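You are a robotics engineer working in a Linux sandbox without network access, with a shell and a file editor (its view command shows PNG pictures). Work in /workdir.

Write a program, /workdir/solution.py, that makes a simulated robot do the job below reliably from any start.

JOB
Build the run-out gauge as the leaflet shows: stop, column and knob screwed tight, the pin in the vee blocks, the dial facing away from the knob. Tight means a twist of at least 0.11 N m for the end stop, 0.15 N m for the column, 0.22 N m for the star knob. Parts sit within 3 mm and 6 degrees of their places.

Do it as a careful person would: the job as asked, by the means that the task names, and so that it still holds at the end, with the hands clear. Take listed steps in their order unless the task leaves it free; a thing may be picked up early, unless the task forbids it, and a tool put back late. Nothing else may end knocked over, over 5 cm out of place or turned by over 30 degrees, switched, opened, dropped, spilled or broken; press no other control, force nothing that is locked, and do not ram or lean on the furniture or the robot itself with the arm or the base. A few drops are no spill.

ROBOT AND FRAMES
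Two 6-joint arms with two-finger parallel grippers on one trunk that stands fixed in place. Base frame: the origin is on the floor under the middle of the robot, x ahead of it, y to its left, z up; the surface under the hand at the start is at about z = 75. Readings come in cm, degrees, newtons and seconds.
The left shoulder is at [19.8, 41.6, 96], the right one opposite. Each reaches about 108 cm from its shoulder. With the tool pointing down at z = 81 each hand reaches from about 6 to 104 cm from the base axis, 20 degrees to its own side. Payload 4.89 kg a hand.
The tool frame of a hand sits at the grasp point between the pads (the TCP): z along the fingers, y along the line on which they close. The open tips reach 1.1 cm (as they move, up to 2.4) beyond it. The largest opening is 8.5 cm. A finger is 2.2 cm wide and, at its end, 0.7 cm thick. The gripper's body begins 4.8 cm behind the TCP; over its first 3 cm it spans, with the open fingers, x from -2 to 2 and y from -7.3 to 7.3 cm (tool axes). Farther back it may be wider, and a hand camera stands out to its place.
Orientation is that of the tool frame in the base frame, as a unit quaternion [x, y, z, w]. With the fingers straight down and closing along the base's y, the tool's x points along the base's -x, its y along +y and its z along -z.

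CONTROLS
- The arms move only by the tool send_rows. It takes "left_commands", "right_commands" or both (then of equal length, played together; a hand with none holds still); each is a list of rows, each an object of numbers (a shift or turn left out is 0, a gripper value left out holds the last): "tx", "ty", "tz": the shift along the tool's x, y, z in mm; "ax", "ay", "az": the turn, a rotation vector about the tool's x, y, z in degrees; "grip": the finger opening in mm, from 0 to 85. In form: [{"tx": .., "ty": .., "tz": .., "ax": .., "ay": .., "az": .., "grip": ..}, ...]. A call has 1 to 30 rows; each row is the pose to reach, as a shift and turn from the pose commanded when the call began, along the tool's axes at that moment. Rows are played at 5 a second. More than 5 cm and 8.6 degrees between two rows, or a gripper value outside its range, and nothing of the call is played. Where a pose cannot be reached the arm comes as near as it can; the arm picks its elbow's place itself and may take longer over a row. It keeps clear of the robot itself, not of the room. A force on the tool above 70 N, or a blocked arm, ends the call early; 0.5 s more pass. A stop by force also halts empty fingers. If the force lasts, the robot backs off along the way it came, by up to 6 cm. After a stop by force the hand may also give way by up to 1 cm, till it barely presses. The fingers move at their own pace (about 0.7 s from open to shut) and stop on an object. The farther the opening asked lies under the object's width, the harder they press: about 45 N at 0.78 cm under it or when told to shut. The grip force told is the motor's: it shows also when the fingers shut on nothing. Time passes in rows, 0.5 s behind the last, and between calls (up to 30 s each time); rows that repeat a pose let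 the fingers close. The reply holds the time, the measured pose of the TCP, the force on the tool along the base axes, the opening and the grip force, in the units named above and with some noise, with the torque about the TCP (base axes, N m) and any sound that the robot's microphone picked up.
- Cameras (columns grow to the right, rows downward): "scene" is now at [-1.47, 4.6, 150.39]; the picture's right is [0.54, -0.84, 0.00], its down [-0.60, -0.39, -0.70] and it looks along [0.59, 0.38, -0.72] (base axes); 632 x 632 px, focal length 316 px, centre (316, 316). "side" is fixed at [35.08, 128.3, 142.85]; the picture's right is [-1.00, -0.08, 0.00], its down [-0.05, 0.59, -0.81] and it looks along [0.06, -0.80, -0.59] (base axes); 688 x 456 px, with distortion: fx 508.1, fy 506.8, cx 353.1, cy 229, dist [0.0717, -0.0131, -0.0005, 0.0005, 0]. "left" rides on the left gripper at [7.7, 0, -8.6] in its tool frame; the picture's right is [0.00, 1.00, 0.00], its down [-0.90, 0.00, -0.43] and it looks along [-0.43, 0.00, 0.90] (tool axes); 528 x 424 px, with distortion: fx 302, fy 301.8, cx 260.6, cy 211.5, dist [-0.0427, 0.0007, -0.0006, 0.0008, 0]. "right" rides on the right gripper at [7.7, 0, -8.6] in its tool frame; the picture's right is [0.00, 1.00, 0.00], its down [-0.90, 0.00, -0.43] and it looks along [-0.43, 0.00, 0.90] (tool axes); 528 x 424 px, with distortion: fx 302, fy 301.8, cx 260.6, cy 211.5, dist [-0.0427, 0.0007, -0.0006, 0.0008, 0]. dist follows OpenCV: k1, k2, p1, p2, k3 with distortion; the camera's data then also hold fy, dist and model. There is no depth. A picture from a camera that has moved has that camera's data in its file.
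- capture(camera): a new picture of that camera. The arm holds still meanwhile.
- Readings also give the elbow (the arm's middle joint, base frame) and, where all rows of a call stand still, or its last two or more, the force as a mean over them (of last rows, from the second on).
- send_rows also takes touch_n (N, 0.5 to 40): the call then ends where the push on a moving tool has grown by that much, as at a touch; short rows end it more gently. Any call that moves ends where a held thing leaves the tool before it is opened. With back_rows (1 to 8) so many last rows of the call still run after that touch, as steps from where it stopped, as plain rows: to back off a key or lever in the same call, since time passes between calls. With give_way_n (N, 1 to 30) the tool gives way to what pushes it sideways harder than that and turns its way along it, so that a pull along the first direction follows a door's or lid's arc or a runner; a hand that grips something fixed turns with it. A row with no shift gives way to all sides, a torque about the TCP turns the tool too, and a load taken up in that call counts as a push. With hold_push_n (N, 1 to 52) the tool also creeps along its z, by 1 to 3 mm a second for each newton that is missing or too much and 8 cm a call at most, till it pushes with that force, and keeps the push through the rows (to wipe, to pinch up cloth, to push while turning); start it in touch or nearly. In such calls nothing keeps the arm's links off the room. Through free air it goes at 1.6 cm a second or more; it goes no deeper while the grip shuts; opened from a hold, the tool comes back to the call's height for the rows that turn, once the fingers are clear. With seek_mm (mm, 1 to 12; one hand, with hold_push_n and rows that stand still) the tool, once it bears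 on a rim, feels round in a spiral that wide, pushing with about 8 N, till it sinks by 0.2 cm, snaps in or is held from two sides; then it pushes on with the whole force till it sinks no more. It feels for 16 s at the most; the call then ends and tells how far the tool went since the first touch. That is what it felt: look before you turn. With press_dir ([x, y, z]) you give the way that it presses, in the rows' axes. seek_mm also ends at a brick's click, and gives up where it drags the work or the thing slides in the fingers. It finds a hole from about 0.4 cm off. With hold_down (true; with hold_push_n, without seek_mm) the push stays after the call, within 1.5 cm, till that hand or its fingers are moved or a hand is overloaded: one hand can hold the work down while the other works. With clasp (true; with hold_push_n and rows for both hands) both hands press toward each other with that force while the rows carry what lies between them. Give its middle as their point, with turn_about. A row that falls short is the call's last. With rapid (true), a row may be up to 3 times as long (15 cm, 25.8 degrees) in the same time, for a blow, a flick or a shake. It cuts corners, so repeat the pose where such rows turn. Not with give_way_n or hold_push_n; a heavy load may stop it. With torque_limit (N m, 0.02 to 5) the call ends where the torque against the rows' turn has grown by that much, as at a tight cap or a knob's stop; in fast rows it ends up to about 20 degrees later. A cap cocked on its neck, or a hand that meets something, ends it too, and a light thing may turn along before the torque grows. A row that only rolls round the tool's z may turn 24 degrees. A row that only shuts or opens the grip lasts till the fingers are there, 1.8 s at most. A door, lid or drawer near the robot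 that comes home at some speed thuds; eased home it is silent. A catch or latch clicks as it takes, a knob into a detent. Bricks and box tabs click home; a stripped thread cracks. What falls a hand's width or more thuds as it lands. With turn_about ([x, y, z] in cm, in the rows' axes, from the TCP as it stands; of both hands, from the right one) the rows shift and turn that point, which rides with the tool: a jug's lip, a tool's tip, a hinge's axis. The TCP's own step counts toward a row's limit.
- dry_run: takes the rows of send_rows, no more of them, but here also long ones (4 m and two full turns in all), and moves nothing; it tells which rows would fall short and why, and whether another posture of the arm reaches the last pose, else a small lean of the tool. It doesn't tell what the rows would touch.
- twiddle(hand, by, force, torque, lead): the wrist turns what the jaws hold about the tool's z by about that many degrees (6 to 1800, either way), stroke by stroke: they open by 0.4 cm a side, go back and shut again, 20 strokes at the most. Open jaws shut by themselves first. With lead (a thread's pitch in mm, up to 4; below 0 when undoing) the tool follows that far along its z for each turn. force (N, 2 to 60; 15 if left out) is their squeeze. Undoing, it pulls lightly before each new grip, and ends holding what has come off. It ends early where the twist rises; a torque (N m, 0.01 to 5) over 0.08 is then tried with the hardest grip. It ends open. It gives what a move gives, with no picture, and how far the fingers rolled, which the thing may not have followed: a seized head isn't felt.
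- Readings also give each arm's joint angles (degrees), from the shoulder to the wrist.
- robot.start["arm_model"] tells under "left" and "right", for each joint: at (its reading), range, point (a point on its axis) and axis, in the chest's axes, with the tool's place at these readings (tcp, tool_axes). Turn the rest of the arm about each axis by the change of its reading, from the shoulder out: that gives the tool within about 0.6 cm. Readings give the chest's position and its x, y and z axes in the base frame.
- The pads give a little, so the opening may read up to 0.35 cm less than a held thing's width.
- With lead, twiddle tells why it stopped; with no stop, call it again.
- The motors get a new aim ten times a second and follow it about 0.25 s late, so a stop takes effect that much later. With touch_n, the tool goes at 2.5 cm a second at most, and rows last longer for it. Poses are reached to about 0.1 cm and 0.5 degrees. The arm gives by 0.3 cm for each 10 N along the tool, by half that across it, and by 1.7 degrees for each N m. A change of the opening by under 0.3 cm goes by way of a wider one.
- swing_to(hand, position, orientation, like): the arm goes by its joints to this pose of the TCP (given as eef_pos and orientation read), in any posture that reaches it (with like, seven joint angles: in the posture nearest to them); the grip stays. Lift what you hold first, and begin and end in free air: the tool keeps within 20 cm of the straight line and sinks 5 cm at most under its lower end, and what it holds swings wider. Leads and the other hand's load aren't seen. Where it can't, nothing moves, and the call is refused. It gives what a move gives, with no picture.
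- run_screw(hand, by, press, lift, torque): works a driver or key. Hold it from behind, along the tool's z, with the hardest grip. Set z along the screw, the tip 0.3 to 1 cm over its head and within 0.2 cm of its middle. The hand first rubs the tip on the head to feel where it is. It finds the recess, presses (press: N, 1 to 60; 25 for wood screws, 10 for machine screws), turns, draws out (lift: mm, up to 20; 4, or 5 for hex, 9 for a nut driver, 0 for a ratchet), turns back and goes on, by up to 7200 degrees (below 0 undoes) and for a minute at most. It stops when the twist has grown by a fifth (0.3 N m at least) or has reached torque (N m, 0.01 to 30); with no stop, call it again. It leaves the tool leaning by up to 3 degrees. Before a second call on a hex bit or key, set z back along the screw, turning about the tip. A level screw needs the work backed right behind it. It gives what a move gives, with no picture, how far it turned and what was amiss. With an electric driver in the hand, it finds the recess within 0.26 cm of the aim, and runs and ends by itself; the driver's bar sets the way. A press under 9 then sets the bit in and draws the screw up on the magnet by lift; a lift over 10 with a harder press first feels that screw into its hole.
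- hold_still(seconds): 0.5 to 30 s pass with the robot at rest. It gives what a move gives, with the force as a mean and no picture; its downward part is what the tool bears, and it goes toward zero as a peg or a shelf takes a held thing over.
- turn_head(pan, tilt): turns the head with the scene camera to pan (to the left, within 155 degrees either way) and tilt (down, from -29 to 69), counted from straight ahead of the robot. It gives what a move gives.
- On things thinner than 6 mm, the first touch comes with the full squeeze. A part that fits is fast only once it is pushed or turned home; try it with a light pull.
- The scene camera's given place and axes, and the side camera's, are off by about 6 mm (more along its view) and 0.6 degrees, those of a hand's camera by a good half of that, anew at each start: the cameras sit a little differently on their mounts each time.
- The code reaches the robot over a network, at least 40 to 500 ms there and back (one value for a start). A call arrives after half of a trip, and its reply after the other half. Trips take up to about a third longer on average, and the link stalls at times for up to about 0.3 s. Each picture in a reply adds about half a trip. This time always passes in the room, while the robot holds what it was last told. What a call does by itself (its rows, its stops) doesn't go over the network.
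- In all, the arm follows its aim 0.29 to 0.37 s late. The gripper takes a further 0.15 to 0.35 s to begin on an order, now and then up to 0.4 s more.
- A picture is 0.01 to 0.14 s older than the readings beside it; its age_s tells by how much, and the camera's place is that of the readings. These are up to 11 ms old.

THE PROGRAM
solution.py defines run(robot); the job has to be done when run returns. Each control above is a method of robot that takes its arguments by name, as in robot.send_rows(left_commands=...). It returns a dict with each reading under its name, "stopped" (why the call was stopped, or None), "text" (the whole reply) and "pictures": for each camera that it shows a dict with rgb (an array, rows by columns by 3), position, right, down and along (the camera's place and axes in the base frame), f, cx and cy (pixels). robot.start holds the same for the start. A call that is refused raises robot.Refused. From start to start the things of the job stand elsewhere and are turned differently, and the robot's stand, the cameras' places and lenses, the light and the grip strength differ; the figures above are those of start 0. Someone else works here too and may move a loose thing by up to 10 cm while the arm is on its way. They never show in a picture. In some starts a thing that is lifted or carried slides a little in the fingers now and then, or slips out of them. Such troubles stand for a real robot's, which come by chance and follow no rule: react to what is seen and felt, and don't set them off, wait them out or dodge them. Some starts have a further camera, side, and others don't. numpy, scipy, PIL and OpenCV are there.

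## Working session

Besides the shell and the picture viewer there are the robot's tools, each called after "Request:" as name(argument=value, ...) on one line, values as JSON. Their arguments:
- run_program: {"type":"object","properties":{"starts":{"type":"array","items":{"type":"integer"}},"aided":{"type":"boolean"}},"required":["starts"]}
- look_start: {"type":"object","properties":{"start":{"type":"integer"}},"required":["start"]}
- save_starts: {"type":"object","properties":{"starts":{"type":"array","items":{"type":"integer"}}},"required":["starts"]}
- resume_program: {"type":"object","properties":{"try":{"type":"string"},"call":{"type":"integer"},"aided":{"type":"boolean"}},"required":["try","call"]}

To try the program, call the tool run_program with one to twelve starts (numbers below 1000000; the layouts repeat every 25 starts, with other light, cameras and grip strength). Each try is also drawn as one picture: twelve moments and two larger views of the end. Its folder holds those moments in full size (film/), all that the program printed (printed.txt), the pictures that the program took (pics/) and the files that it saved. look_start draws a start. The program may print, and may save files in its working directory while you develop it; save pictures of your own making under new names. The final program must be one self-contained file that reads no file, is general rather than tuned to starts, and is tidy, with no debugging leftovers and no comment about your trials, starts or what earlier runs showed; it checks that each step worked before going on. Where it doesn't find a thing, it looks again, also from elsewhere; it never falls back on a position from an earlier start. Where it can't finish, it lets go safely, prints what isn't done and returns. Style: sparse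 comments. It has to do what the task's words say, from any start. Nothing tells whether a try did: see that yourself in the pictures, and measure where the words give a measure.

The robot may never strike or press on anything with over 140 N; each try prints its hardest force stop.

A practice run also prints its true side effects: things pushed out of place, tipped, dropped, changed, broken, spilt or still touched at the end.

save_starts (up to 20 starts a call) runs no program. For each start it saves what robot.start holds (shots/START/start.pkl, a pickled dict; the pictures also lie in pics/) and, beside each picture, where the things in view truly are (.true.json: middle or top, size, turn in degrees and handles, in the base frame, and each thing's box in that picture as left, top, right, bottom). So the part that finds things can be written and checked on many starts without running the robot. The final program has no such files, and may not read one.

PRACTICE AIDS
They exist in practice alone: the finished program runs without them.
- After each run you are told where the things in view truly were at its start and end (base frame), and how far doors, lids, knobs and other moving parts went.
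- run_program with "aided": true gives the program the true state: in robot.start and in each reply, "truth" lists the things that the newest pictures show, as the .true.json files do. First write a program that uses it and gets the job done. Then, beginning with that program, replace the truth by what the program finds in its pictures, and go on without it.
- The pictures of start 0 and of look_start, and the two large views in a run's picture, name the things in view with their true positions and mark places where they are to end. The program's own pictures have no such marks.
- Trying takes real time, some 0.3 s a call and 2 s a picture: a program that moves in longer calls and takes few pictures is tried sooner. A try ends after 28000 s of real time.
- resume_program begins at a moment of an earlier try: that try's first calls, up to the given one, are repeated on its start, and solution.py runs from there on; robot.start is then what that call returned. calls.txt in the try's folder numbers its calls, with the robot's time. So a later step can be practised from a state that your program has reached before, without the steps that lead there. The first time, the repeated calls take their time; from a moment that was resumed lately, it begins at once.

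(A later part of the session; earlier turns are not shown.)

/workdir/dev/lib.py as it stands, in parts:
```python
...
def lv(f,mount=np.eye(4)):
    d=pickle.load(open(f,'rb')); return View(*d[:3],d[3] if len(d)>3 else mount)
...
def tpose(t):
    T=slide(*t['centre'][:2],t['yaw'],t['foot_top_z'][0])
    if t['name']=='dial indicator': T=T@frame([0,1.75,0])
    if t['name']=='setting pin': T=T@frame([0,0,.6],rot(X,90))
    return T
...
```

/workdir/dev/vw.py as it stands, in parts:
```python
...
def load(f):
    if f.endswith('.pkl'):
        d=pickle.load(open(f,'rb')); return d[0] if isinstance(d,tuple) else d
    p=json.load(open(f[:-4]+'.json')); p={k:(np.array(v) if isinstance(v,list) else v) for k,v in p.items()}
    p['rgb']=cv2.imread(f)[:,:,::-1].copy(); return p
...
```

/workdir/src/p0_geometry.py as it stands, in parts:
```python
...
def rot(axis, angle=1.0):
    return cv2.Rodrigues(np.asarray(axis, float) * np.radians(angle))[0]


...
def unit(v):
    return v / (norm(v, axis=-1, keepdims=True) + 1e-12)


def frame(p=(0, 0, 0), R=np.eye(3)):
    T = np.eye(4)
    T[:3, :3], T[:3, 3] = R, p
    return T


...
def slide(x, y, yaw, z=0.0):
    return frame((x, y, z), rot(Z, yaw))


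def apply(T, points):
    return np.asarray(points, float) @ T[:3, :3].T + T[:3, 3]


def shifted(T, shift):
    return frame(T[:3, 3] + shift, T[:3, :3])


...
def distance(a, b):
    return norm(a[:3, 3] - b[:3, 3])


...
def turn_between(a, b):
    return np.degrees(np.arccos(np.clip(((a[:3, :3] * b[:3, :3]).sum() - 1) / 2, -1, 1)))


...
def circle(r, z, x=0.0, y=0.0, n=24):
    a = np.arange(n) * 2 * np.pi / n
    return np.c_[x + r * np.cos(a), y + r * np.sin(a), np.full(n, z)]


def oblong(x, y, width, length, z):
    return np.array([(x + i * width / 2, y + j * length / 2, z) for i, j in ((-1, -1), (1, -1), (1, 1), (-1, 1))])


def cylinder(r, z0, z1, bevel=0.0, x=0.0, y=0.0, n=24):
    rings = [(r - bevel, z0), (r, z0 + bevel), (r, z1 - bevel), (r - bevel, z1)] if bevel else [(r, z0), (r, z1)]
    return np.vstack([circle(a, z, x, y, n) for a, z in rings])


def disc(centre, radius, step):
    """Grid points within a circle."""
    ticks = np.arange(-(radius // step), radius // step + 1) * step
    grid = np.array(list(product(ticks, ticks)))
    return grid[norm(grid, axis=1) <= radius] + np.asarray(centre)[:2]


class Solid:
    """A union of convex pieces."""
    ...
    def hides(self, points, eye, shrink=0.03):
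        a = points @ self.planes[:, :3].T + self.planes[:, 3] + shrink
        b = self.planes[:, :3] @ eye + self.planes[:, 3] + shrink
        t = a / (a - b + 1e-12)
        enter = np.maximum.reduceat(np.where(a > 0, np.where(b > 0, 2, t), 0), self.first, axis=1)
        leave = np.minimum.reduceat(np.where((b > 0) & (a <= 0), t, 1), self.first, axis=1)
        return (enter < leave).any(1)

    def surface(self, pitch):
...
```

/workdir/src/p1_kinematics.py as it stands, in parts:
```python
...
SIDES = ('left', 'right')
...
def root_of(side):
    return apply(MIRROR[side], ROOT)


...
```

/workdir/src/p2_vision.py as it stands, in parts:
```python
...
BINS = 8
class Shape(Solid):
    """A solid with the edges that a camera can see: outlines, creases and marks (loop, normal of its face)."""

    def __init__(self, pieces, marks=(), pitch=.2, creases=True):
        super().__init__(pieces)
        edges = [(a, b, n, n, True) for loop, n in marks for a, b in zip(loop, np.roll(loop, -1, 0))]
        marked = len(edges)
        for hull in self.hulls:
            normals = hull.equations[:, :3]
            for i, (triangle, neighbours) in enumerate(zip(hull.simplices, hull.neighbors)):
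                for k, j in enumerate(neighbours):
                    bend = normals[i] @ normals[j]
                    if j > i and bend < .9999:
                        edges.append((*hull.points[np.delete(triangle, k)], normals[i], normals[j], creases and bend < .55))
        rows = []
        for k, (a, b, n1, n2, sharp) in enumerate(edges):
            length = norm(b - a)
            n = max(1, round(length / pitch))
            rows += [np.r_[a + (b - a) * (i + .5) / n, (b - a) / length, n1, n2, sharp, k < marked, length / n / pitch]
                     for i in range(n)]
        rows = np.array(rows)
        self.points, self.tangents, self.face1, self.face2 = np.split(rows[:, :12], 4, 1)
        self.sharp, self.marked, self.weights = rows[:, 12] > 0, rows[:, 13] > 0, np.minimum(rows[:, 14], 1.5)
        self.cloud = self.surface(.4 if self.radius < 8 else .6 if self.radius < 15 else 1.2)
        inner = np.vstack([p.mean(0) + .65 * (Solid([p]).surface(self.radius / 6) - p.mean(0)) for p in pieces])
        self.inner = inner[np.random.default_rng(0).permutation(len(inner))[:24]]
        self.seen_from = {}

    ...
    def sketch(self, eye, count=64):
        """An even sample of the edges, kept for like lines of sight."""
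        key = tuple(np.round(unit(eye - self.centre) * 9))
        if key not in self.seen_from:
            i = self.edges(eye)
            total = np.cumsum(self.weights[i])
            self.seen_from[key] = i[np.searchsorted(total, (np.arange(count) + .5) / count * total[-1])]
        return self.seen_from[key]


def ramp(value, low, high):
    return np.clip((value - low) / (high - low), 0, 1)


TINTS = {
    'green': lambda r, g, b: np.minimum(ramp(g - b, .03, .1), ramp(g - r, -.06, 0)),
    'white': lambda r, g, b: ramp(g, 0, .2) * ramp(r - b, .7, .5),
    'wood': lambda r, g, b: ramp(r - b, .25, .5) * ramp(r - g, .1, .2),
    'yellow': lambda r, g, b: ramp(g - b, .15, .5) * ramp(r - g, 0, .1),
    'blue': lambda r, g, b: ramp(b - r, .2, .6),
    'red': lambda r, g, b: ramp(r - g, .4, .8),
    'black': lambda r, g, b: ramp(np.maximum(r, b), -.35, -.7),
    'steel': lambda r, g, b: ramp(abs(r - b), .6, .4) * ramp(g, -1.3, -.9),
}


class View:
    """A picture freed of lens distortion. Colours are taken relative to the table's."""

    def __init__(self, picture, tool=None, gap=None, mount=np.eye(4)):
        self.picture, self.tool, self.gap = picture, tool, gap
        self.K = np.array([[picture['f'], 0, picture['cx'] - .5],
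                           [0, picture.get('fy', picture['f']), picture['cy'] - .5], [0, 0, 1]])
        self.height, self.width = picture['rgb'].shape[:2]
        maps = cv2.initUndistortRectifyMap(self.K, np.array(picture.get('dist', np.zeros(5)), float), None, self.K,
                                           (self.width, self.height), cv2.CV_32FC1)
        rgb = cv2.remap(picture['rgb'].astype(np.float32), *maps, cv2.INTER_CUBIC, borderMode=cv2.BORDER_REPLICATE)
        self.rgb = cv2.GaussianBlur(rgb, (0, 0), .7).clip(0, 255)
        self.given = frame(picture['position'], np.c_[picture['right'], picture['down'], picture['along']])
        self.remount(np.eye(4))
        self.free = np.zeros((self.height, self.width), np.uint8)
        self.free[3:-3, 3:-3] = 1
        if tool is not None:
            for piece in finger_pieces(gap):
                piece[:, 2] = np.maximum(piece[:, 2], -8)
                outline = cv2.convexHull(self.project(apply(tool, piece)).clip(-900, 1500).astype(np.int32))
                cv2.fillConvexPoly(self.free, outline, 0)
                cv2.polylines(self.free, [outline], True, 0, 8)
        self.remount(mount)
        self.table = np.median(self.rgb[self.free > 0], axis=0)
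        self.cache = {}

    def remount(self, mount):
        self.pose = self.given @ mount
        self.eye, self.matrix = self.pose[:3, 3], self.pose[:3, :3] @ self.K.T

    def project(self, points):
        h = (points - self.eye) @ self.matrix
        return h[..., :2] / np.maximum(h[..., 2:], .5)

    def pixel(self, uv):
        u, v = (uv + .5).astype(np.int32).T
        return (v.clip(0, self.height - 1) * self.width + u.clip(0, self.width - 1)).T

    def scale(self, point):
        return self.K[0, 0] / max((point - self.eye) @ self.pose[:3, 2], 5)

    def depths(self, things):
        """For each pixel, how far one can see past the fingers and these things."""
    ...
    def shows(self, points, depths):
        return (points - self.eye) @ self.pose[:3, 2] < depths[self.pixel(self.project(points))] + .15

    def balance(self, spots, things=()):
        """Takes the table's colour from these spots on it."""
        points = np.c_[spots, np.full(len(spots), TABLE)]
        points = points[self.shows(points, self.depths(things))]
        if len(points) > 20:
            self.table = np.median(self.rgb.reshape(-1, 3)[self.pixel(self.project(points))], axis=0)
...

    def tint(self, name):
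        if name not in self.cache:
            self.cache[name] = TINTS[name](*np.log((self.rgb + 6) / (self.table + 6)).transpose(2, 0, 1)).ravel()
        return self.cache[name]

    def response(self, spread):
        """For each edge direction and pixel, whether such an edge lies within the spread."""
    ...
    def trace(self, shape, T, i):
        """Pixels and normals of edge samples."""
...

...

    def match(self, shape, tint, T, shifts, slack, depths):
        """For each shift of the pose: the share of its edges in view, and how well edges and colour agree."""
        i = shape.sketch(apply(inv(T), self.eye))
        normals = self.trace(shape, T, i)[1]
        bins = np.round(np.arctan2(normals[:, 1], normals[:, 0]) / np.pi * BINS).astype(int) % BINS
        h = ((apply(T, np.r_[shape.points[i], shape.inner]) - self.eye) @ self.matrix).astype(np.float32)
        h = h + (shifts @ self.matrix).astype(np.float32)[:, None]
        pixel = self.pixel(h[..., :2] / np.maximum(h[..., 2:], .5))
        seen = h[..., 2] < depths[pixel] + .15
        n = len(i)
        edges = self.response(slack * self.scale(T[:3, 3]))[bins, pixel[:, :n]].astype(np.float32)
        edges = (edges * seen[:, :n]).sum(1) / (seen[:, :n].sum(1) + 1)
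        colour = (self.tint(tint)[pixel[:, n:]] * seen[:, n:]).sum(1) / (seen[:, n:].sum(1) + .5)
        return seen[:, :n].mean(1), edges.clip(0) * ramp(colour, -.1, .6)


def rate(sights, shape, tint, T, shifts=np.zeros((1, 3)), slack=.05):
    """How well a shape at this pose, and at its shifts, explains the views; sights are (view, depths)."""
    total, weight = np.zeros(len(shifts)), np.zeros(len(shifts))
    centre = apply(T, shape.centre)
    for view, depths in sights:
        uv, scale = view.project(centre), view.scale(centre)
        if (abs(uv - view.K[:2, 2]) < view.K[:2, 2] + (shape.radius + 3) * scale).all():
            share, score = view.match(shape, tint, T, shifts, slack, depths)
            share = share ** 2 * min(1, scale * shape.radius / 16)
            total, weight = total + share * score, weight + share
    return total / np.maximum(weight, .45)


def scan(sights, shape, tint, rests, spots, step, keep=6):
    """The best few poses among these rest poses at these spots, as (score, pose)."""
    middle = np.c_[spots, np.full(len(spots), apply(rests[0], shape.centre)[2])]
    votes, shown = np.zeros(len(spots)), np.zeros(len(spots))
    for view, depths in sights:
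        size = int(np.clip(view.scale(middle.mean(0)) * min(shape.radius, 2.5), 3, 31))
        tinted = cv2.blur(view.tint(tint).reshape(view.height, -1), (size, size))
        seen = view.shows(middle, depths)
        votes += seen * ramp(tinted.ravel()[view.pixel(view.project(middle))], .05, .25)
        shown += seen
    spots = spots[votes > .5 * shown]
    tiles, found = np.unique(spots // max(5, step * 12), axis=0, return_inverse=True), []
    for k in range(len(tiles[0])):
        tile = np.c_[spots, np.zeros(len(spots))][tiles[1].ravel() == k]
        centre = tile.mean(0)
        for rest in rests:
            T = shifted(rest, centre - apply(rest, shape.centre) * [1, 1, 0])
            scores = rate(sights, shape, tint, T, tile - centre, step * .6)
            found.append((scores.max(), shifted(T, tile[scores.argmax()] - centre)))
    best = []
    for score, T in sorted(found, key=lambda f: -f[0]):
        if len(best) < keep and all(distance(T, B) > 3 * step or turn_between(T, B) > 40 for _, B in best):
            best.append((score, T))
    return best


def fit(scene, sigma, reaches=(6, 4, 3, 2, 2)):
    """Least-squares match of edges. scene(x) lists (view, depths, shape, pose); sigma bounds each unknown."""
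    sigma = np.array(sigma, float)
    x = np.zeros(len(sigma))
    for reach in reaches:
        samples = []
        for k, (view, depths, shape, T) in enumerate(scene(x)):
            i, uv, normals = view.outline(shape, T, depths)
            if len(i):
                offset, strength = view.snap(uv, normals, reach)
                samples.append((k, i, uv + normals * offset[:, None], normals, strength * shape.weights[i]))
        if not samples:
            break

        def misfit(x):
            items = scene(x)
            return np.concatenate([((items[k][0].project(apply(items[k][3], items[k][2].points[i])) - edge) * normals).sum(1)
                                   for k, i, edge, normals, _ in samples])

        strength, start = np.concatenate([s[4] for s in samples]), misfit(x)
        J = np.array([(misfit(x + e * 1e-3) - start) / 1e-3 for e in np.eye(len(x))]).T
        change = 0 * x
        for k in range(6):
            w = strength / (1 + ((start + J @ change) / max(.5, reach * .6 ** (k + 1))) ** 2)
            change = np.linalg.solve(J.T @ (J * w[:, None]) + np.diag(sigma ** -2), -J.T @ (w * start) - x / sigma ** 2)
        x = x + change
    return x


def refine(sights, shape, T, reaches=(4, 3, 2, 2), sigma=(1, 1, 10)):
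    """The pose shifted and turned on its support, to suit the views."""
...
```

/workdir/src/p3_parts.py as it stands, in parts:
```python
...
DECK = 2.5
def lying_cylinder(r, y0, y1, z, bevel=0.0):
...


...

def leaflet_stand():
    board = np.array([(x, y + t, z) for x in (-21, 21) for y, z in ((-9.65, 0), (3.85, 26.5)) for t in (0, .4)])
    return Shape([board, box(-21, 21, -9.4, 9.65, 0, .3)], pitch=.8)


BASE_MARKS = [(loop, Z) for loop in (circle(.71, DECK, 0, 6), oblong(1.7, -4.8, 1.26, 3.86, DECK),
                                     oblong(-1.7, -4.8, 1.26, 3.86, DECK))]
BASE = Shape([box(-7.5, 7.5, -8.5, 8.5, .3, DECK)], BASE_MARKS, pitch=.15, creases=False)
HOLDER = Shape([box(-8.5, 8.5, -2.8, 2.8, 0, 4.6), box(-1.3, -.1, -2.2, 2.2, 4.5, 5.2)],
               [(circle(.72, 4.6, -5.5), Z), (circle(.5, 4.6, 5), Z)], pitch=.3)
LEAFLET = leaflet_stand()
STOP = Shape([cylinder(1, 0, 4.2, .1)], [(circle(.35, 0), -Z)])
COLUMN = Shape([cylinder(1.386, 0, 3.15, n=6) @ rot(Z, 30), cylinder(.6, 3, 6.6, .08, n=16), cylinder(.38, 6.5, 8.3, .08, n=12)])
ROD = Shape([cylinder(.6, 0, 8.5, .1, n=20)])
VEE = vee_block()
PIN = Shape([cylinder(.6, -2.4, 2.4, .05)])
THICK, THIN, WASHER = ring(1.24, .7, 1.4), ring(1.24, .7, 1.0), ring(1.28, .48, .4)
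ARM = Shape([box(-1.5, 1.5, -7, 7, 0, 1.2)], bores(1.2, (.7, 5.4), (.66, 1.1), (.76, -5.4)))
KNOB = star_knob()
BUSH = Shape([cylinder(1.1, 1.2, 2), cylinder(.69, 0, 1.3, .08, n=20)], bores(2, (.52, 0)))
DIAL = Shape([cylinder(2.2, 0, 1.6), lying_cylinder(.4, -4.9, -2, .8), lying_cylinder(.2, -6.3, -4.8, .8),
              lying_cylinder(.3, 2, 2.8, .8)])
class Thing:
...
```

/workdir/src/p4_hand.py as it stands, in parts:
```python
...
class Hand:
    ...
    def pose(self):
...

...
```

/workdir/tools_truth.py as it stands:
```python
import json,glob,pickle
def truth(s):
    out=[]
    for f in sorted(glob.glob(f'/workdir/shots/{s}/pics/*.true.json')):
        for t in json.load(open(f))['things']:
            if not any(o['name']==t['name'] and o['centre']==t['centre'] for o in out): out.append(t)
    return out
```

```bash
cd /workdir && python - <<'EOF'
import re
p='src/p3_parts.py'; s=open(p).read()
a=s.index('BASE_MARKS = '); b=s.index('HOLDER = ')
s=s[:a]+'BASE = base_plate()\n'+s[b:]
s=s.replace('''def leaflet_stand():''','''def base_plate():
    rims = [oblong(0, 0, 14.4 + .6 * np.cos(a), 16.4 + .6 * np.cos(a), z + way * .3 * np.sin(a))
            for a in np.radians([0, 30, 60, 90]) for z, way in ((DECK - .3, 1), (.6, -1))]
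    marks = circle(.71, DECK, 0, 6), oblong(1.7, -4.8, 1.26, 3.86, DECK), oblong(-1.7, -4.8, 1.26, 3.86, DECK)
    shape = Shape([np.vstack(rims)], [(loop, Z) for loop in marks], pitch=.15)
    crisp = (shape.points[:, 2] > 2) & ~(abs(shape.points[:, :2]) > [6.9, 7.9]).all(1)
    shape.weights *= np.where(shape.marked, 1, np.where(crisp, .6, .05))
    return shape


def leaflet_stand():''')
open(p,'w').write(s)
p='src/p2_vision.py'; s=open(p).read()
s=s.replace(', pitch=.2, creases=True):',', pitch=.2):').replace('creases and bend < .55','bend < .55')
open(p,'w').write(s)
EOF
cat > dev/t_survey.py <<'EOF'
exec(open('/workdir/dev/lib.py').read())
K={'end stop':(STOP,'yellow',[0]),'column':(COLUMN,'steel',[0,20,40]),'vee block':(VEE,'black',range(0,180,15)),'setting pin':(PIN,'steel',range(0,180,12)),
 'thick spacer':(THICK,'blue',[0]),'thin spacer':(THIN,'red',[0]),'gauge arm':(ARM,'yellow',range(0,360,8)),'star knob':(KNOB,'black',[0,20,40]),'stem bush':(BUSH,'yellow',[0]),'dial indicator':(DIAL,'steel',range(0,360,10))}
def find(S,sh,tint,rests,spots,step):
    c=[refine(S,sh,T) for sc,T in scan(S,sh,tint,rests,spots,step)]
    out=[]
    for sc,T in sorted([(rate(S,sh,tint,T)[0],T) for T in c],key=lambda f:-f[0]):
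        if all(distance(T,B)>.5 or turn_between(T,B)>100 for _,B in out): out.append((sc,T))
    return out
for s in map(int,sys.argv[1:]):
    d=sorted(glob.glob(f'runs/*_start{s}/survey0.pkl'))[-1][:-11]; TL=pickle.load(open(d+'truth.pkl','rb')); TT={t['name']:tpose(t) for t in TL}
    L=TT['leaflet']; side=min(SIDES,key=lambda h:norm((apply(L,[0,-30,0])-root_of(h))[:2]))
    V=[lv(f) for f in sorted(glob.glob(d+'survey*.pkl'))]
    th=[Thing('l',LEAFLET,'white',L),Thing('h',HOLDER,'wood',TT['parts holder'])]
    area=apply(L,np.mgrid[-50:32:1.5,-52:0:1.5,0:1].reshape(3,-1).T)[:,:2]
    t0=time.time()
    for v in V: v.balance(area,th)
    S=[(v,v.depths(th)) for v in V]
    c=find(S,BASE,'green',[slide(0,0,a,75) for a in range(0,360,8)],disc(apply(L,[0,-30,0]),35,1.),1.)
    print(s,'base',[(round(sc,2),round(distance(T,TT['gauge base']),1),round(turn_between(T,TT['gauge base']))) for sc,T in c[:3]],'%.1fs'%(time.time()-t0))
    M,B=pickle.load(open(d+f'mount{side}.pkl','rb')); th.append(Thing('b',BASE,'green',B))
    for v in V: v.remount(M)
    S=[(v,v.depths(th)) for v in V]
    spots=disc(B[:3,3],50,.5)
    for n,(sh,tint,yaws) in K.items():
        t0=time.time(); rest=frame([0,0,.6],rot(X,90)) if n=='setting pin' else np.eye(4)
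        c=find(S,sh,tint,[slide(0,0,a,75)@rest for a in yaws],spots,.5)
        def who(T):
            t=min(TL,key=lambda t:distance(tpose(t),T)); e=distance(tpose(t),T)
            return ('*' if t['name']==n else t['name'][:6])+' %.2f'%e+(' %.0f'%turn_between(T,tpose(t)) if t['name']==n and len(yaws)>3 else '') if e<4 else '-'
        print('  %-14s'%n,' | '.join('%.2f %s'%(sc,who(T)) for sc,T in c[:4]),' %.1fs'%(time.time()-t0))
EOF
(python dev/t_survey.py 0 3 7 > /tmp/a.txt &  python dev/t_survey.py 8 18 24 > /tmp/b.txt; wait); cat /tmp/a.txt /tmp/b.txt
```

```text
0 base [(np.float64(0.12), np.float64(0.7), 3), (np.float64(0.08), np.float64(10.0), 113), (np.float64(0.07), np.float64(8.9), 176)] 5.7s
  end stop       0.74 * 0.07 | 0.24 stem b 0.41 | 0.17 - | 0.08 -  1.1s
  column         0.35 * 0.07 | 0.22 - | 0.18 - | 0.15 -  3.4s
  vee block      0.60 - | 0.21 - | 0.19 - | 0.16 -  2.6s
  setting pin    0.53 - | 0.52 - | 0.50 - | 0.50 -  12.5s
  thick spacer   0.69 * 0.04 | 0.02 * 1.84  0.1s
  thin spacer    0.54 * 0.02  0.1s
  gauge arm      0.59 * 0.15 0 | 0.54 * 0.14 180 | 0.36 * 0.98 180 | 0.34 -  3.5s
  star knob      0.42 * 0.06 | 0.20 - | 0.17 vee bl 0.18 | 0.11 vee bl 0.32  1.2s
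  stem bush      0.46 * 0.05 | 0.16 - | 0.14 end st 0.58 | 0.11 gauge  0.94  0.3s
  dial indicator 0.29 * 0.14 3 | 0.22 * 0.16 179  36.9s
3 base [(np.float64(0.37), np.float64(0.3), 0), (np.float64(0.17), np.float64(1.6), 90), (np.float64(0.15), np.float64(1.6), 90)] 4.9s
  end stop       0.69 * 0.11 | 0.36 guide  3.19 | 0.24 guide  3.32 | 0.21 -  1.3s
  column         0.38 * 0.15 | 0.25 - | 0.18 - | 0.12 -  3.7s
  vee block      0.44 * 0.08 179 | 0.24 * 0.27 24 | 0.20 * 0.18 169 | 0.16 * 1.44 103  1.8s
  setting pin    0.51 - | 0.42 - | 0.33 * 0.15 180 | 0.13 guide  2.78  10.1s
  thick spacer   0.63 * 0.08 | 0.04 * 1.27  0.1s
  thin spacer    0.53 * 0.14  0.1s
  gauge arm      0.61 * 0.10 0 | 0.57 * 0.11 180 | 0.44 * 2.21 180 | 0.38 * 2.24 0  3.8s
  star knob      0.38 * 0.08 | 0.16 vee bl 0.36 | 0.15 outer  3.07 | 0.11 outer  3.25  0.7s
  stem bush      0.22 - | 0.15 - | 0.12 end st 0.96 | 0.10 outer  2.99  0.3s
  dial indicator 0.23 * 0.31 4 | 0.23 * 0.27 133 | 0.17 * 0.30 100  26.2s
7 base [(np.float64(0.23), np.float64(0.5), 1), (np.float64(0.2), np.float64(1.4), 90), (np.float64(0.18), np.float64(1.4), 90)] 5.4s
  end stop       0.58 * 0.07 | 0.21 - | 0.20 stem b 0.35 | 0.18 -  1.5s
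  column         0.36 * 0.01 | 0.27 - | 0.21 - | 0.16 -  3.1s
  vee block      0.45 * 0.09 180 | 0.39 * 0.07 0 | 0.38 * 0.07 180 | 0.36 -  1.4s
  setting pin    0.49 - | 0.45 - | 0.38 - | 0.37 -  10.9s
  thick spacer   0.42 * 0.05  0.1s
  thin spacer    0.83 * 0.05  0.1s
  gauge arm      0.61 * 0.03 1 | 0.56 * 0.03 179 | 0.38 * 2.27 179 | 0.37 * 1.68 0  4.9s
  star knob      0.34 * 0.06 | 0.16 vee bl 0.36 | 0.14 vee bl 0.79 | 0.11 * 0.58  0.7s
  stem bush      0.44 * 0.09 | 0.13 - | 0.12 guide  3.34 | 0.11 -  0.3s
  dial indicator 0.16 - | 0.15 * 0.27 1 | 0.14 - | 0.12 stem b 1.22  31.5s
8 base [(np.float64(0.35), np.float64(0.1), 0), (np.float64(0.33), np.float64(9.6), 180), (np.float64(0.12), np.float64(3.3), 180)] 5.5s
  end stop       0.71 * 0.12 | 0.34 guide  3.16 | 0.33 stem b 0.17 | 0.14 -  1.1s
  column         0.33 * 0.10 | 0.18 dial i 3.93 | 0.13 - | 0.08 -  3.7s
  vee block      0.51 - | 0.46 - | 0.44 * 0.13 1 | 0.43 * 0.11 0  2.9s
  setting pin    0.51 - | 0.49 - | 0.43 - | 0.31 * 0.32 1  13.0s
  thick spacer   0.64 * 0.05  0.1s
  thin spacer    0.65 * 0.02 | 0.01 * 1.92  0.1s
  gauge arm      0.66 * 0.08 0 | 0.60 * 0.08 180 | 0.35 - | 0.33 -  3.8s
  star knob      0.47 * 0.11 | 0.17 vee bl 0.33 | 0.17 - | 0.16 vee bl 0.04  1.4s
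  stem bush      0.67 * 0.08 | 0.17 end st 0.12 | 0.16 - | 0.12 outer  3.76  0.3s
  dial indicator 0.15 - | 0.14 - | 0.13 - | 0.13 star k 0.14  35.3s
18 base [(np.float64(0.19), np.float64(0.2), 0), (np.float64(0.07), np.float64(0.2), 180), (np.float64(0.04), np.float64(5.3), 1)] 5.5s
  end stop       0.74 * 0.06 | 0.25 - | 0.22 - | 0.19 stem b 0.16  1.4s
  column         0.44 * 0.03 | 0.21 - | 0.20 - | 0.16 -  4.1s
  vee block      0.42 * 0.04 179 | 0.41 * 0.01 180 | 0.40 * 0.04 2 | 0.32 * 1.40 109  2.1s
  setting pin    0.55 - | 0.49 - | 0.33 * 0.33 180 | 0.27 -  11.1s
  thick spacer   0.69 * 0.07  0.1s
  thin spacer    0.75 * 0.03  0.1s
  gauge arm      0.62 * 0.10 1 | 0.57 * 0.10 179 | 0.42 * 2.21 179 | 0.37 -  3.8s
  star knob      0.46 * 0.10 | 0.18 vee bl 0.37 | 0.14 vee bl 0.07  0.8s
  stem bush      0.53 * 0.04 | 0.17 - | 0.14 - | 0.11 end st 0.18  0.4s
  dial indicator 0.25 * 0.13 4 | 0.22 * 0.13 176  28.2s
24 base [(np.float64(0.13), np.float64(0.5), 1), (np.float64(0.07), np.float64(9.2), 180), (np.float64(0.06), np.float64(6.0), 87)] 3.3s
  end stop       0.29 stem b 0.50 | 0.07 - | 0.07 - | 0.06 gauge  2.26  1.0s
  column         0.47 * 0.13 | 0.18 vee bl 0.60 | 0.11 end st 0.68 | 0.05 end st 0.08  2.8s
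  vee block      0.43 * 0.12 180 | 0.37 * 0.15 180 | 0.23 - | 0.18 * 1.81 167  1.0s
  setting pin    0.52 - | 0.46 * 0.22 179 | 0.38 - | 0.24 -  9.3s
  thick spacer   0.64 * 0.14 | 0.02 * 1.92 | 0.01 * 1.98  0.1s
  thin spacer      0.0s
  gauge arm      0.56 * 0.17 0 | 0.51 * 0.20 180 | 0.29 - | 0.24 -  2.2s
  star knob      0.14 vee bl 0.91 | 0.13 - | 0.10 vee bl 0.65 | 0.09 column 0.26  0.5s
  stem bush      0.61 * 0.22 | 0.17 - | 0.09 - | 0.07 gauge  0.57  0.3s
  dial indicator 0.25 * 0.41 79 | 0.20 * 0.41 130  24.1s
```

```bash
cd /workdir && cat > dev/t_col.py <<'EOF'
exec(open('/workdir/dev/lib.py').read())
K={'gauge base':BASE,'parts holder':HOLDER,'end stop':STOP,'column':COLUMN,'vee block':VEE,'setting pin':PIN,'thick spacer':THICK,'thin spacer':THIN,'gauge arm':ARM,'star knob':KNOB,'stem bush':BUSH,'dial indicator':Shape([cylinder(1.9,1.5,1.6)]),'guide rod':ROD,'washer':WASHER,'leaflet':LEAFLET}
A={k:[] for k in list(K)+['table']}
for s in (0,3,7,8,18,24):
    d=f'runs/011_start{s}/'; TL=pickle.load(open(d+'truth.pkl','rb')); TT={t['name']:tpose(t) for t in TL}
    L=TT['leaflet']; side=min(SIDES,key=lambda h:norm((apply(L,[0,-30,0])-root_of(h))[:2])); M,B=pickle.load(open(d+f'mount{side}.pkl','rb'))
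    th=[Thing(n,K[n],'',TT[n]) for n in K]
    area=apply(L,np.mgrid[-50:32:1.5,-52:0:1.5,0:1].reshape(3,-1).T)[:,:2]
    for f in sorted(glob.glob(d+'survey*.pkl')+glob.glob(d+f'cal{side}*.pkl')):
        v=lv(f,M); v.balance(area,th); C=np.log((v.rgb+6)/(v.table+6)).reshape(-1,3)
        for t in th:
            P=apply(t.pose,t.shape.inner); P=P[v.shows(P,v.depths([o for o in th if o is not t]))]
            if len(P)>10:
                c=C[v.pixel(v.project(P))]; A[t.name].append(np.median(np.c_[c[:,1],c[:,0]-c[:,1],c[:,2]-c[:,1]],axis=0))
        P=np.c_[disc(B[:3,3],18,2)]; P=np.c_[P,np.full(len(P),75)]; P=P[v.shows(P,v.depths(th))]; c=C[v.pixel(v.project(P))]; A['table']+=list(np.c_[c[:,1],c[:,0]-c[:,1],c[:,2]-c[:,1]])
print('name n | g pct 2,25,75,98 | r-g | b-g')
for k,a in A.items():
    a=np.array(a); print('%-15s'%k,len(a),*[np.percentile(a[:,j],[2,25,75,98]) for j in range(3)])
EOF
python dev/t_col.py
```

```text
name n | g pct 2,25,75,98 | r-g | b-g
gauge base      68 [-0.49 -0.25 -0.08  0.1 ] [-0.07 -0.06 -0.03 -0.02] [-0.09 -0.08 -0.06 -0.06]
parts holder    20 [-0.45 -0.18  0.02  0.2 ] [0.   0.29 0.31 0.33] [-0.48 -0.47 -0.39 -0.  ]
end stop        30 [-0.76 -0.64 -0.5   0.29] [0.04 0.25 0.28 0.32] [-1.09 -1.01 -0.9  -0.08]
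column          25 [-0.51 -0.4  -0.29  0.14] [-0.02 -0.    0.02  0.06] [-0.05 -0.02  0.    0.01]
vee block       20 [-1.74 -1.57 -1.19 -0.99] [-0.11 -0.08 -0.04 -0.02] [0.05 0.07 0.12 0.15]
setting pin     23 [-0.6  -0.45 -0.24 -0.09] [0.03 0.05 0.07 0.08] [-0.11 -0.08 -0.06 -0.05]
thick spacer    32 [-1.52 -1.29 -0.77 -0.15] [-0.79 -0.71 -0.62 -0.43] [0.26 0.66 0.76 0.79]
thin spacer     18 [-1.89 -1.64 -1.01 -0.11] [0.01 1.39 1.53 1.59] [-0.35 -0.19 -0.12 -0.01]
gauge arm       29 [-0.09  0.24  0.31  0.41] [0.08 0.21 0.26 0.28] [-1.55 -1.51 -1.18 -0.73]
star knob       18 [-1.35 -1.04 -0.72 -0.19] [0.02 0.05 0.07 0.09] [-0.04 -0.03 -0.02 -0.01]
stem bush       25 [-0.75 -0.59 -0.14  0.25] [0.   0.27 0.32 0.36] [-1.1  -1.   -0.86 -0.  ]
dial indicator  16 [-0.57  0.15  0.57  0.79] [-0.21  0.06  0.1   0.11] [-0.08 -0.07  0.    0.1 ]
guide rod       19 [-0.5  -0.35 -0.2  -0.03] [0.05 0.26 0.29 0.31] [-0.46 -0.42 -0.32 -0.05]
washer          20 [-0.6  -0.35 -0.    0.57] [0.   0.09 0.12 0.14] [-0.15 -0.12 -0.06 -0.  ]
leaflet         15 [-0.17  0.21  0.41  0.55] [0.08 0.09 0.1  0.11] [-0.09 -0.08 -0.06 -0.04]
table           7832 [-0.62 -0.12  0.06  0.22] [-0.02 -0.01  0.01  0.02] [-0.02 -0.01  0.01  0.02]
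```

```bash
cd /workdir && python - <<'EOF'
p='src/p2_vision.py'; s=open(p).read()
def rep(a,b):
    global s
    assert s.count(a)==1,a
    s=s.replace(a,b)
rep('''    def __init__(self, pieces, marks=(), pitch=.2):
''','''    def __init__(self, pieces, marks=(), pitch=.2, painted=None):
''')
rep('''        self.sharp, self.marked, self.weights = rows[:, 12] > 0, rows[:, 13] > 0, np.minimum(rows[:, 14], 1.5)
''','''        self.sharp, self.marked = rows[:, 12] > 0, rows[:, 13] > 0
        self.weights = np.minimum(rows[:, 14], 1.5) * np.where(self.marked, 1.5, 1)
''')
rep('''        inner = np.vstack([p.mean(0) + .65 * (Solid([p]).surface(self.radius / 6) - p.mean(0)) for p in pieces])
''','''        inner = np.vstack([p.mean(0) + .65 * (Solid([p]).surface(self.radius / 6) - p.mean(0)) for p in painted or pieces])
''')
rep('''        """An even sample of the edges, kept for like lines of sight."""''','''        """An even sample of the edges and points just outside the outline, kept for like lines of sight."""''')
rep('''            self.seen_from[key] = i[np.searchsorted(total, (np.arange(count) + .5) / count * total[-1])]
''','''            i = i[np.searchsorted(total, (np.arange(count) + .5) / count * total[-1])]
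            sight, out = unit(self.points[i] - eye), self.face1[i] + self.face2[i]
            beside = self.points[i] + .6 * unit(out - sight * (out * sight).sum(1, keepdims=True))
            self.seen_from[key] = i, beside[~self.hides(beside + 30 * sight, eye, -.2)][::2]
''')
a=s.index('TINTS = {'); b=s.index('class View')
s=s[:a]+'''TINTS = {
    'table': lambda r, g, b: ramp(np.hypot(r - g, b - g), .09, .05) * ramp(g, -1.1, -.8),
    'green': lambda r, g, b: ramp(g - b, .02, .05) * ramp(g - r, -.01, .02),
    'white': lambda r, g, b: ramp(g, -.1, .15) * ramp(abs(r - b), .6, .4),
    'wood': lambda r, g, b: ramp(r - b, .25, .5) * ramp(r - g, .1, .2),
    'yellow': lambda r, g, b: ramp(g - b, .15, .5) * ramp(r - g, 0, .1),
    'blue': lambda r, g, b: ramp(b - r, .2, .6),
    'red': lambda r, g, b: ramp(r - g, .4, .8),
    'black': lambda r, g, b: ramp(np.maximum(r, b), -.15, -.55),
    'steel': lambda r, g, b: ramp(abs(r - b), .6, .4) * ramp(g, -1.3, -.9),
}


'''+s[b:]
rep('''    def __init__(self, picture, tool=None, gap=None, mount=np.eye(4)):''','''    def __init__(self, picture, tool=None, gap=None, mount=np.eye(4), links=()):''')
rep('''        self.remount(mount)
        self.table''','''        for point in links:
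            depth = (point - self.eye) @ self.pose[:3, 2]
            if depth > 6:
                centre = self.project(point).clip(-3000, 3000).astype(int).tolist()
                cv2.circle(self.free, centre, int(7.5 * self.K[0, 0] / depth), 0, -1)
        self.remount(mount)
        self.table''')
rep('''            self.cache[name] = TINTS[name](*np.log((self.rgb + 6) / (self.table + 6)).transpose(2, 0, 1)).ravel()
''','''            logs = np.log((cv2.GaussianBlur(self.rgb, (0, 0), .8) + 6) / (self.table + 6))
            self.cache[name] = TINTS[name](*logs.transpose(2, 0, 1)).ravel()
''')
a=s.index('    def match('); b=s.index('def rate(')
s=s[:a]+'''    def match(self, shape, tint, T, shifts, slack, depths):
        """For each shift of the pose: the share of its edges in view, and how well edges, colour and ground agree."""
        i, beside = shape.sketch(apply(inv(T), self.eye))
        normals = self.trace(shape, T, i)[1]
        bins = np.round(np.arctan2(normals[:, 1], normals[:, 0]) / np.pi * BINS).astype(int) % BINS
        h = ((apply(T, np.r_[shape.points[i], shape.inner, beside]) - self.eye) @ self.matrix).astype(np.float32)
        h = h + (shifts @ self.matrix).astype(np.float32)[:, None]
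        pixel = self.pixel(h[..., :2] / np.maximum(h[..., 2:], .5))
        n, m = len(i), len(i) + len(shape.inner)
        seen, ground = h[:, :m, 2] < depths[pixel[:, :m]] + .15, depths[pixel[:, m:]] > 500
        edges = self.response(slack * self.scale(T[:3, 3]))[bins, pixel[:, :n]].astype(np.float32) * seen[:, :n]
        mean = edges.sum(1) / (seen[:, :n].sum(1) + 1)
        facing = np.cos((bins[:, None] - np.arange(BINS)) * np.pi / BINS) ** 6
        weakest = ((edges @ facing + mean[:, None]) / (seen[:, :n] @ facing + 1)).min(1)
        colour = (self.tint(tint)[pixel[:, n:m]] * seen[:, n:]).sum(1) / (seen[:, n:].sum(1) + .5)
        bare = ((self.tint('table')[pixel[:, m:]] * ground).sum(1) + 3) / (ground.sum(1) + 3)
        return seen[:, :n].mean(1), ((mean + weakest) / 2).clip(0) * ramp(colour, -.1, .6) * ramp(bare, -.1, .75)


'''+s[b:]
a=s.index('def scan('); b=s.index('def fit(')
s=s[:a]+'''def scan(sights, shape, tint, rests, spots, step, keep):
    """The best few poses among these rest poses, centred over these spots."""
    middle = spots + apply(rests[0], shape.centre) * Z
    votes, shown = np.zeros(len(spots)), np.zeros(len(spots))
    for view, depths in sights:
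        size = int(np.clip(view.scale(middle.mean(0)) * min(shape.radius, 2.5), 3, 31))
        likely = view.tint(tint) * (view.response(1).max(0) > .2 if tint == 'steel' else 1)
        likely = cv2.blur(likely.reshape(view.height, -1).astype(np.float32), (size, size)).ravel()
        seen = view.shows(middle, depths)
        votes += seen * ramp(likely[view.pixel(view.project(middle))], .05, .25)
        shown += seen
    spots = spots[votes > .5 * shown]
    tiles, found = np.unique(spots[:, :2] // max(5, step * 12), axis=0, return_inverse=True)[1].ravel(), []
    for k in np.unique(tiles):
        tile = spots[tiles == k]
        centre = tile.mean(0)
        for rest in rests:
            T = shifted(rest, centre - apply(rest, shape.centre) * [1, 1, 0])
            scores = rate(sights, shape, tint, T, tile - centre, step * .6)
            found.append((scores.max(), shifted(T, tile[scores.argmax()] - centre)))
    best = []
    for _, T in sorted(found, key=lambda f: -f[0]):
        if len(best) < keep and all(distance(T, B) > 3 * step or turn_between(T, B) > 40 for B in best):
            best.append(T)
    return best


'''+s[b:]
s+='''

def search(sights, shape, tint, rests, spots, step, keep=8):
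    """Likely poses as (score, pose), the best first."""
    poses = [refine(sights, shape, T) for T in scan(sights, shape, tint, rests, spots, step, keep)]
    return sorted([(rate(sights, shape, tint, T)[0], T) for T in poses], key=lambda f: -f[0])
'''
open(p,'w').write(s)

p='src/p3_parts.py'; s=open(p).read()
rep('np.where(crisp, .6, .05)','np.where(crisp, .7, .05)')
a=s.index('DIAL = Shape'); 
s=s[:a]+'''DIAL = Shape([cylinder(2.2, 0, 1.6), lying_cylinder(.6, -2.55, -2, .8), lying_cylinder(.4, -4.9, -2, .8),
              lying_cylinder(.2, -6.3, -4.8, .8), lying_cylinder(.3, 2, 2.8, .8)], painted=[cylinder(2.2, 1.5, 1.6)])


class Thing:
    def __init__(self, name, shape, tint, pose=None):
        self.name, self.shape, self.tint, self.pose = name, shape, tint, pose
'''
open(p,'w').write(s)

p='dev/t_survey.py'; s=open(p).read()
rep("c=[refine(S,sh,T) for sc,T in scan(S,sh,tint,rests,spots,step)]\n","spots=np.c_[spots,np.zeros(len(spots))]\n")
rep("sorted([(rate(S,sh,tint,T)[0],T) for T in c],key=lambda f:-f[0])","search(S,sh,tint,rests,spots,step)")
rep("(DIAL,'steel'","(DIAL,'white'")
rep("[(round(sc,2),round(distance(T,TT['gauge base']),1),round(turn_between(T,TT['gauge base']))) for sc,T in c[:3]]","['%.2f %.1f %.0f'%(sc,distance(T,TT['gauge base']),turn_between(T,TT['gauge base'])) for sc,T in c[:3]]")
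rep("c[:4]","c[:3]")
open(p,'w').write(s)
EOF
(python dev/t_survey.py 0 3 7 > /tmp/a.txt &  python dev/t_survey.py 8 18 24 > /tmp/b.txt; wait); cat /tmp/a.txt /tmp/b.txt | grep -v spacer
```

```text
0 base ['0.12 8.9 176', '0.10 0.7 3', '0.06 9.7 105'] 8.9s
  end stop       0.73 * 0.07 | 0.22 stem b 0.41 | 0.11 -  2.0s
  column         0.30 * 0.07 | 0.11 - | 0.11 -  4.5s
  vee block      0.33 * 0.09 1 | 0.33 * 0.09 1 | 0.19 * 0.38 169  7.7s
  setting pin    0.46 - | 0.46 - | 0.32 -  11.8s
  gauge arm      0.53 * 0.15 0 | 0.45 * 0.15 180 | 0.26 -  6.4s
  star knob      0.41 * 0.06 | 0.12 guide  3.18 | 0.09 vee bl 0.26  2.7s
  stem bush      0.41 * 0.05 | 0.13 end st 0.36 | 0.07 -  0.6s
  dial indicator 0.21 * 0.16 3 | 0.20 * 0.23 165  49.2s
3 base ['0.44 0.3 0', '0.22 9.7 180', '0.09 3.9 1'] 6.4s
  end stop       0.68 * 0.11 | 0.26 guide  3.19 | 0.17 -  1.7s
  column         0.35 * 0.14 | 0.16 - | 0.11 vee bl 0.47  3.6s
  vee block      0.43 * 0.08 179 | 0.18 * 0.18 169 | 0.17 * 0.27 24  5.6s
  setting pin    0.25 * 0.15 180 | 0.14 dial i 1.94 | 0.12 guide  2.78  11.1s
  gauge arm      0.55 * 0.10 0 | 0.47 * 0.11 180 | 0.27 * 2.23 180  8.1s
  star knob      0.36 * 0.08 | 0.11 vee bl 0.55 | 0.10 vee bl 0.15  1.9s
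  stem bush      0.09 - | 0.09 end st 0.97 | 0.07 end st 3.18  0.6s
  dial indicator 0.18 * 0.30 4 | 0.15 * 0.34 156 | 0.10 -  41.9s
7 base ['0.26 0.5 1', '0.18 1.4 90', '0.12 9.8 180'] 6.3s
  end stop       0.57 * 0.07 | 0.18 stem b 0.35 | 0.12 -  2.0s
  column         0.33 * 0.01 | 0.18 - | 0.06 dial i 1.60  3.7s
  vee block      0.41 * 0.09 180 | 0.36 * 0.07 0 | 0.34 * 0.06 180  4.7s
  setting pin    0.38 - | 0.37 - | 0.29 -  9.8s
  gauge arm      0.58 * 0.03 1 | 0.49 * 0.03 180 | 0.27 * 2.27 179  7.2s
  star knob      0.41 * 0.06 | 0.12 guide  3.14 | 0.10 vee bl 0.22  1.7s
  stem bush      0.39 * 0.10 | 0.08 guide  3.33 | 0.08 -  0.5s
  dial indicator 0.14 * 0.12 40 | 0.14 - | 0.10 -  41.6s
8 base ['0.38 0.1 0', '0.35 9.5 180', '0.07 3.3 180'] 8.1s
  end stop       0.70 * 0.12 | 0.26 stem b 0.32 | 0.25 guide  3.16  2.0s
  column         0.32 * 0.10 | 0.12 - | 0.12 thick  0.08  4.2s
  vee block      0.44 * 0.13 1 | 0.42 * 0.11 0 | 0.19 * 2.07 80  7.1s
  setting pin    0.38 - | 0.28 * 0.32 1 | 0.27 -  11.5s
  gauge arm      0.57 * 0.08 0 | 0.53 * 0.08 180 | 0.24 -  6.7s
  star knob      0.43 * 0.11 | 0.13 vee bl 0.09 | 0.12 vee bl 0.33  2.4s
  stem bush      0.65 * 0.08 | 0.12 end st 0.13 | 0.10 -  0.5s
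  dial indicator 0.11 - | 0.09 - | 0.08 -  50.7s
18 base ['0.38 0.2 0', '0.10 0.3 180', '0.06 7.7 93'] 8.6s
  end stop       0.73 * 0.06 | 0.15 - | 0.14 -  1.8s
  column         0.44 * 0.03 | 0.14 - | 0.13 -  4.0s
  vee block      0.39 * 0.04 179 | 0.38 * 0.04 2 | 0.34 * 0.01 180  6.4s
  setting pin    0.43 - | 0.35 - | 0.34 -  11.9s
  gauge arm      0.58 * 0.09 1 | 0.47 * 0.10 179 | 0.27 * 2.20 179  8.0s
  star knob      0.42 * 0.10 | 0.19 vee bl 0.21 | 0.12 column 0.54  2.3s
  stem bush      0.49 * 0.04 | 0.09 - | 0.09 end st 0.18  0.6s
  dial indicator 0.20 * 0.13 4 | 0.18 * 0.13 131 | 0.10 -  44.1s
24 base ['0.11 9.3 89', '0.10 0.6 1', '0.06 9.8 178'] 5.1s
  end stop       0.26 stem b 0.50 | 0.03 - | 0.02 gauge  2.26  1.3s
  column         0.42 * 0.13 | 0.09 vee bl 0.71 | 0.07 -  2.7s
  vee block      0.43 * 0.12 180 | 0.19 * 0.55 162 | 0.11 -  3.2s
  setting pin    0.39 - | 0.38 - | 0.32 * 0.22 179  6.9s
  gauge arm      0.48 * 0.16 0 | 0.43 * 0.20 180 | 0.24 -  3.1s
  star knob      0.28 * 0.14 | 0.11 column 0.25 | 0.09 vee bl 0.82  0.9s
  stem bush      0.58 * 0.21 | 0.07 - | 0.06 -  0.3s
  dial indicator 0.09 - | 0.08 - | 0.08 -  24.8s
```

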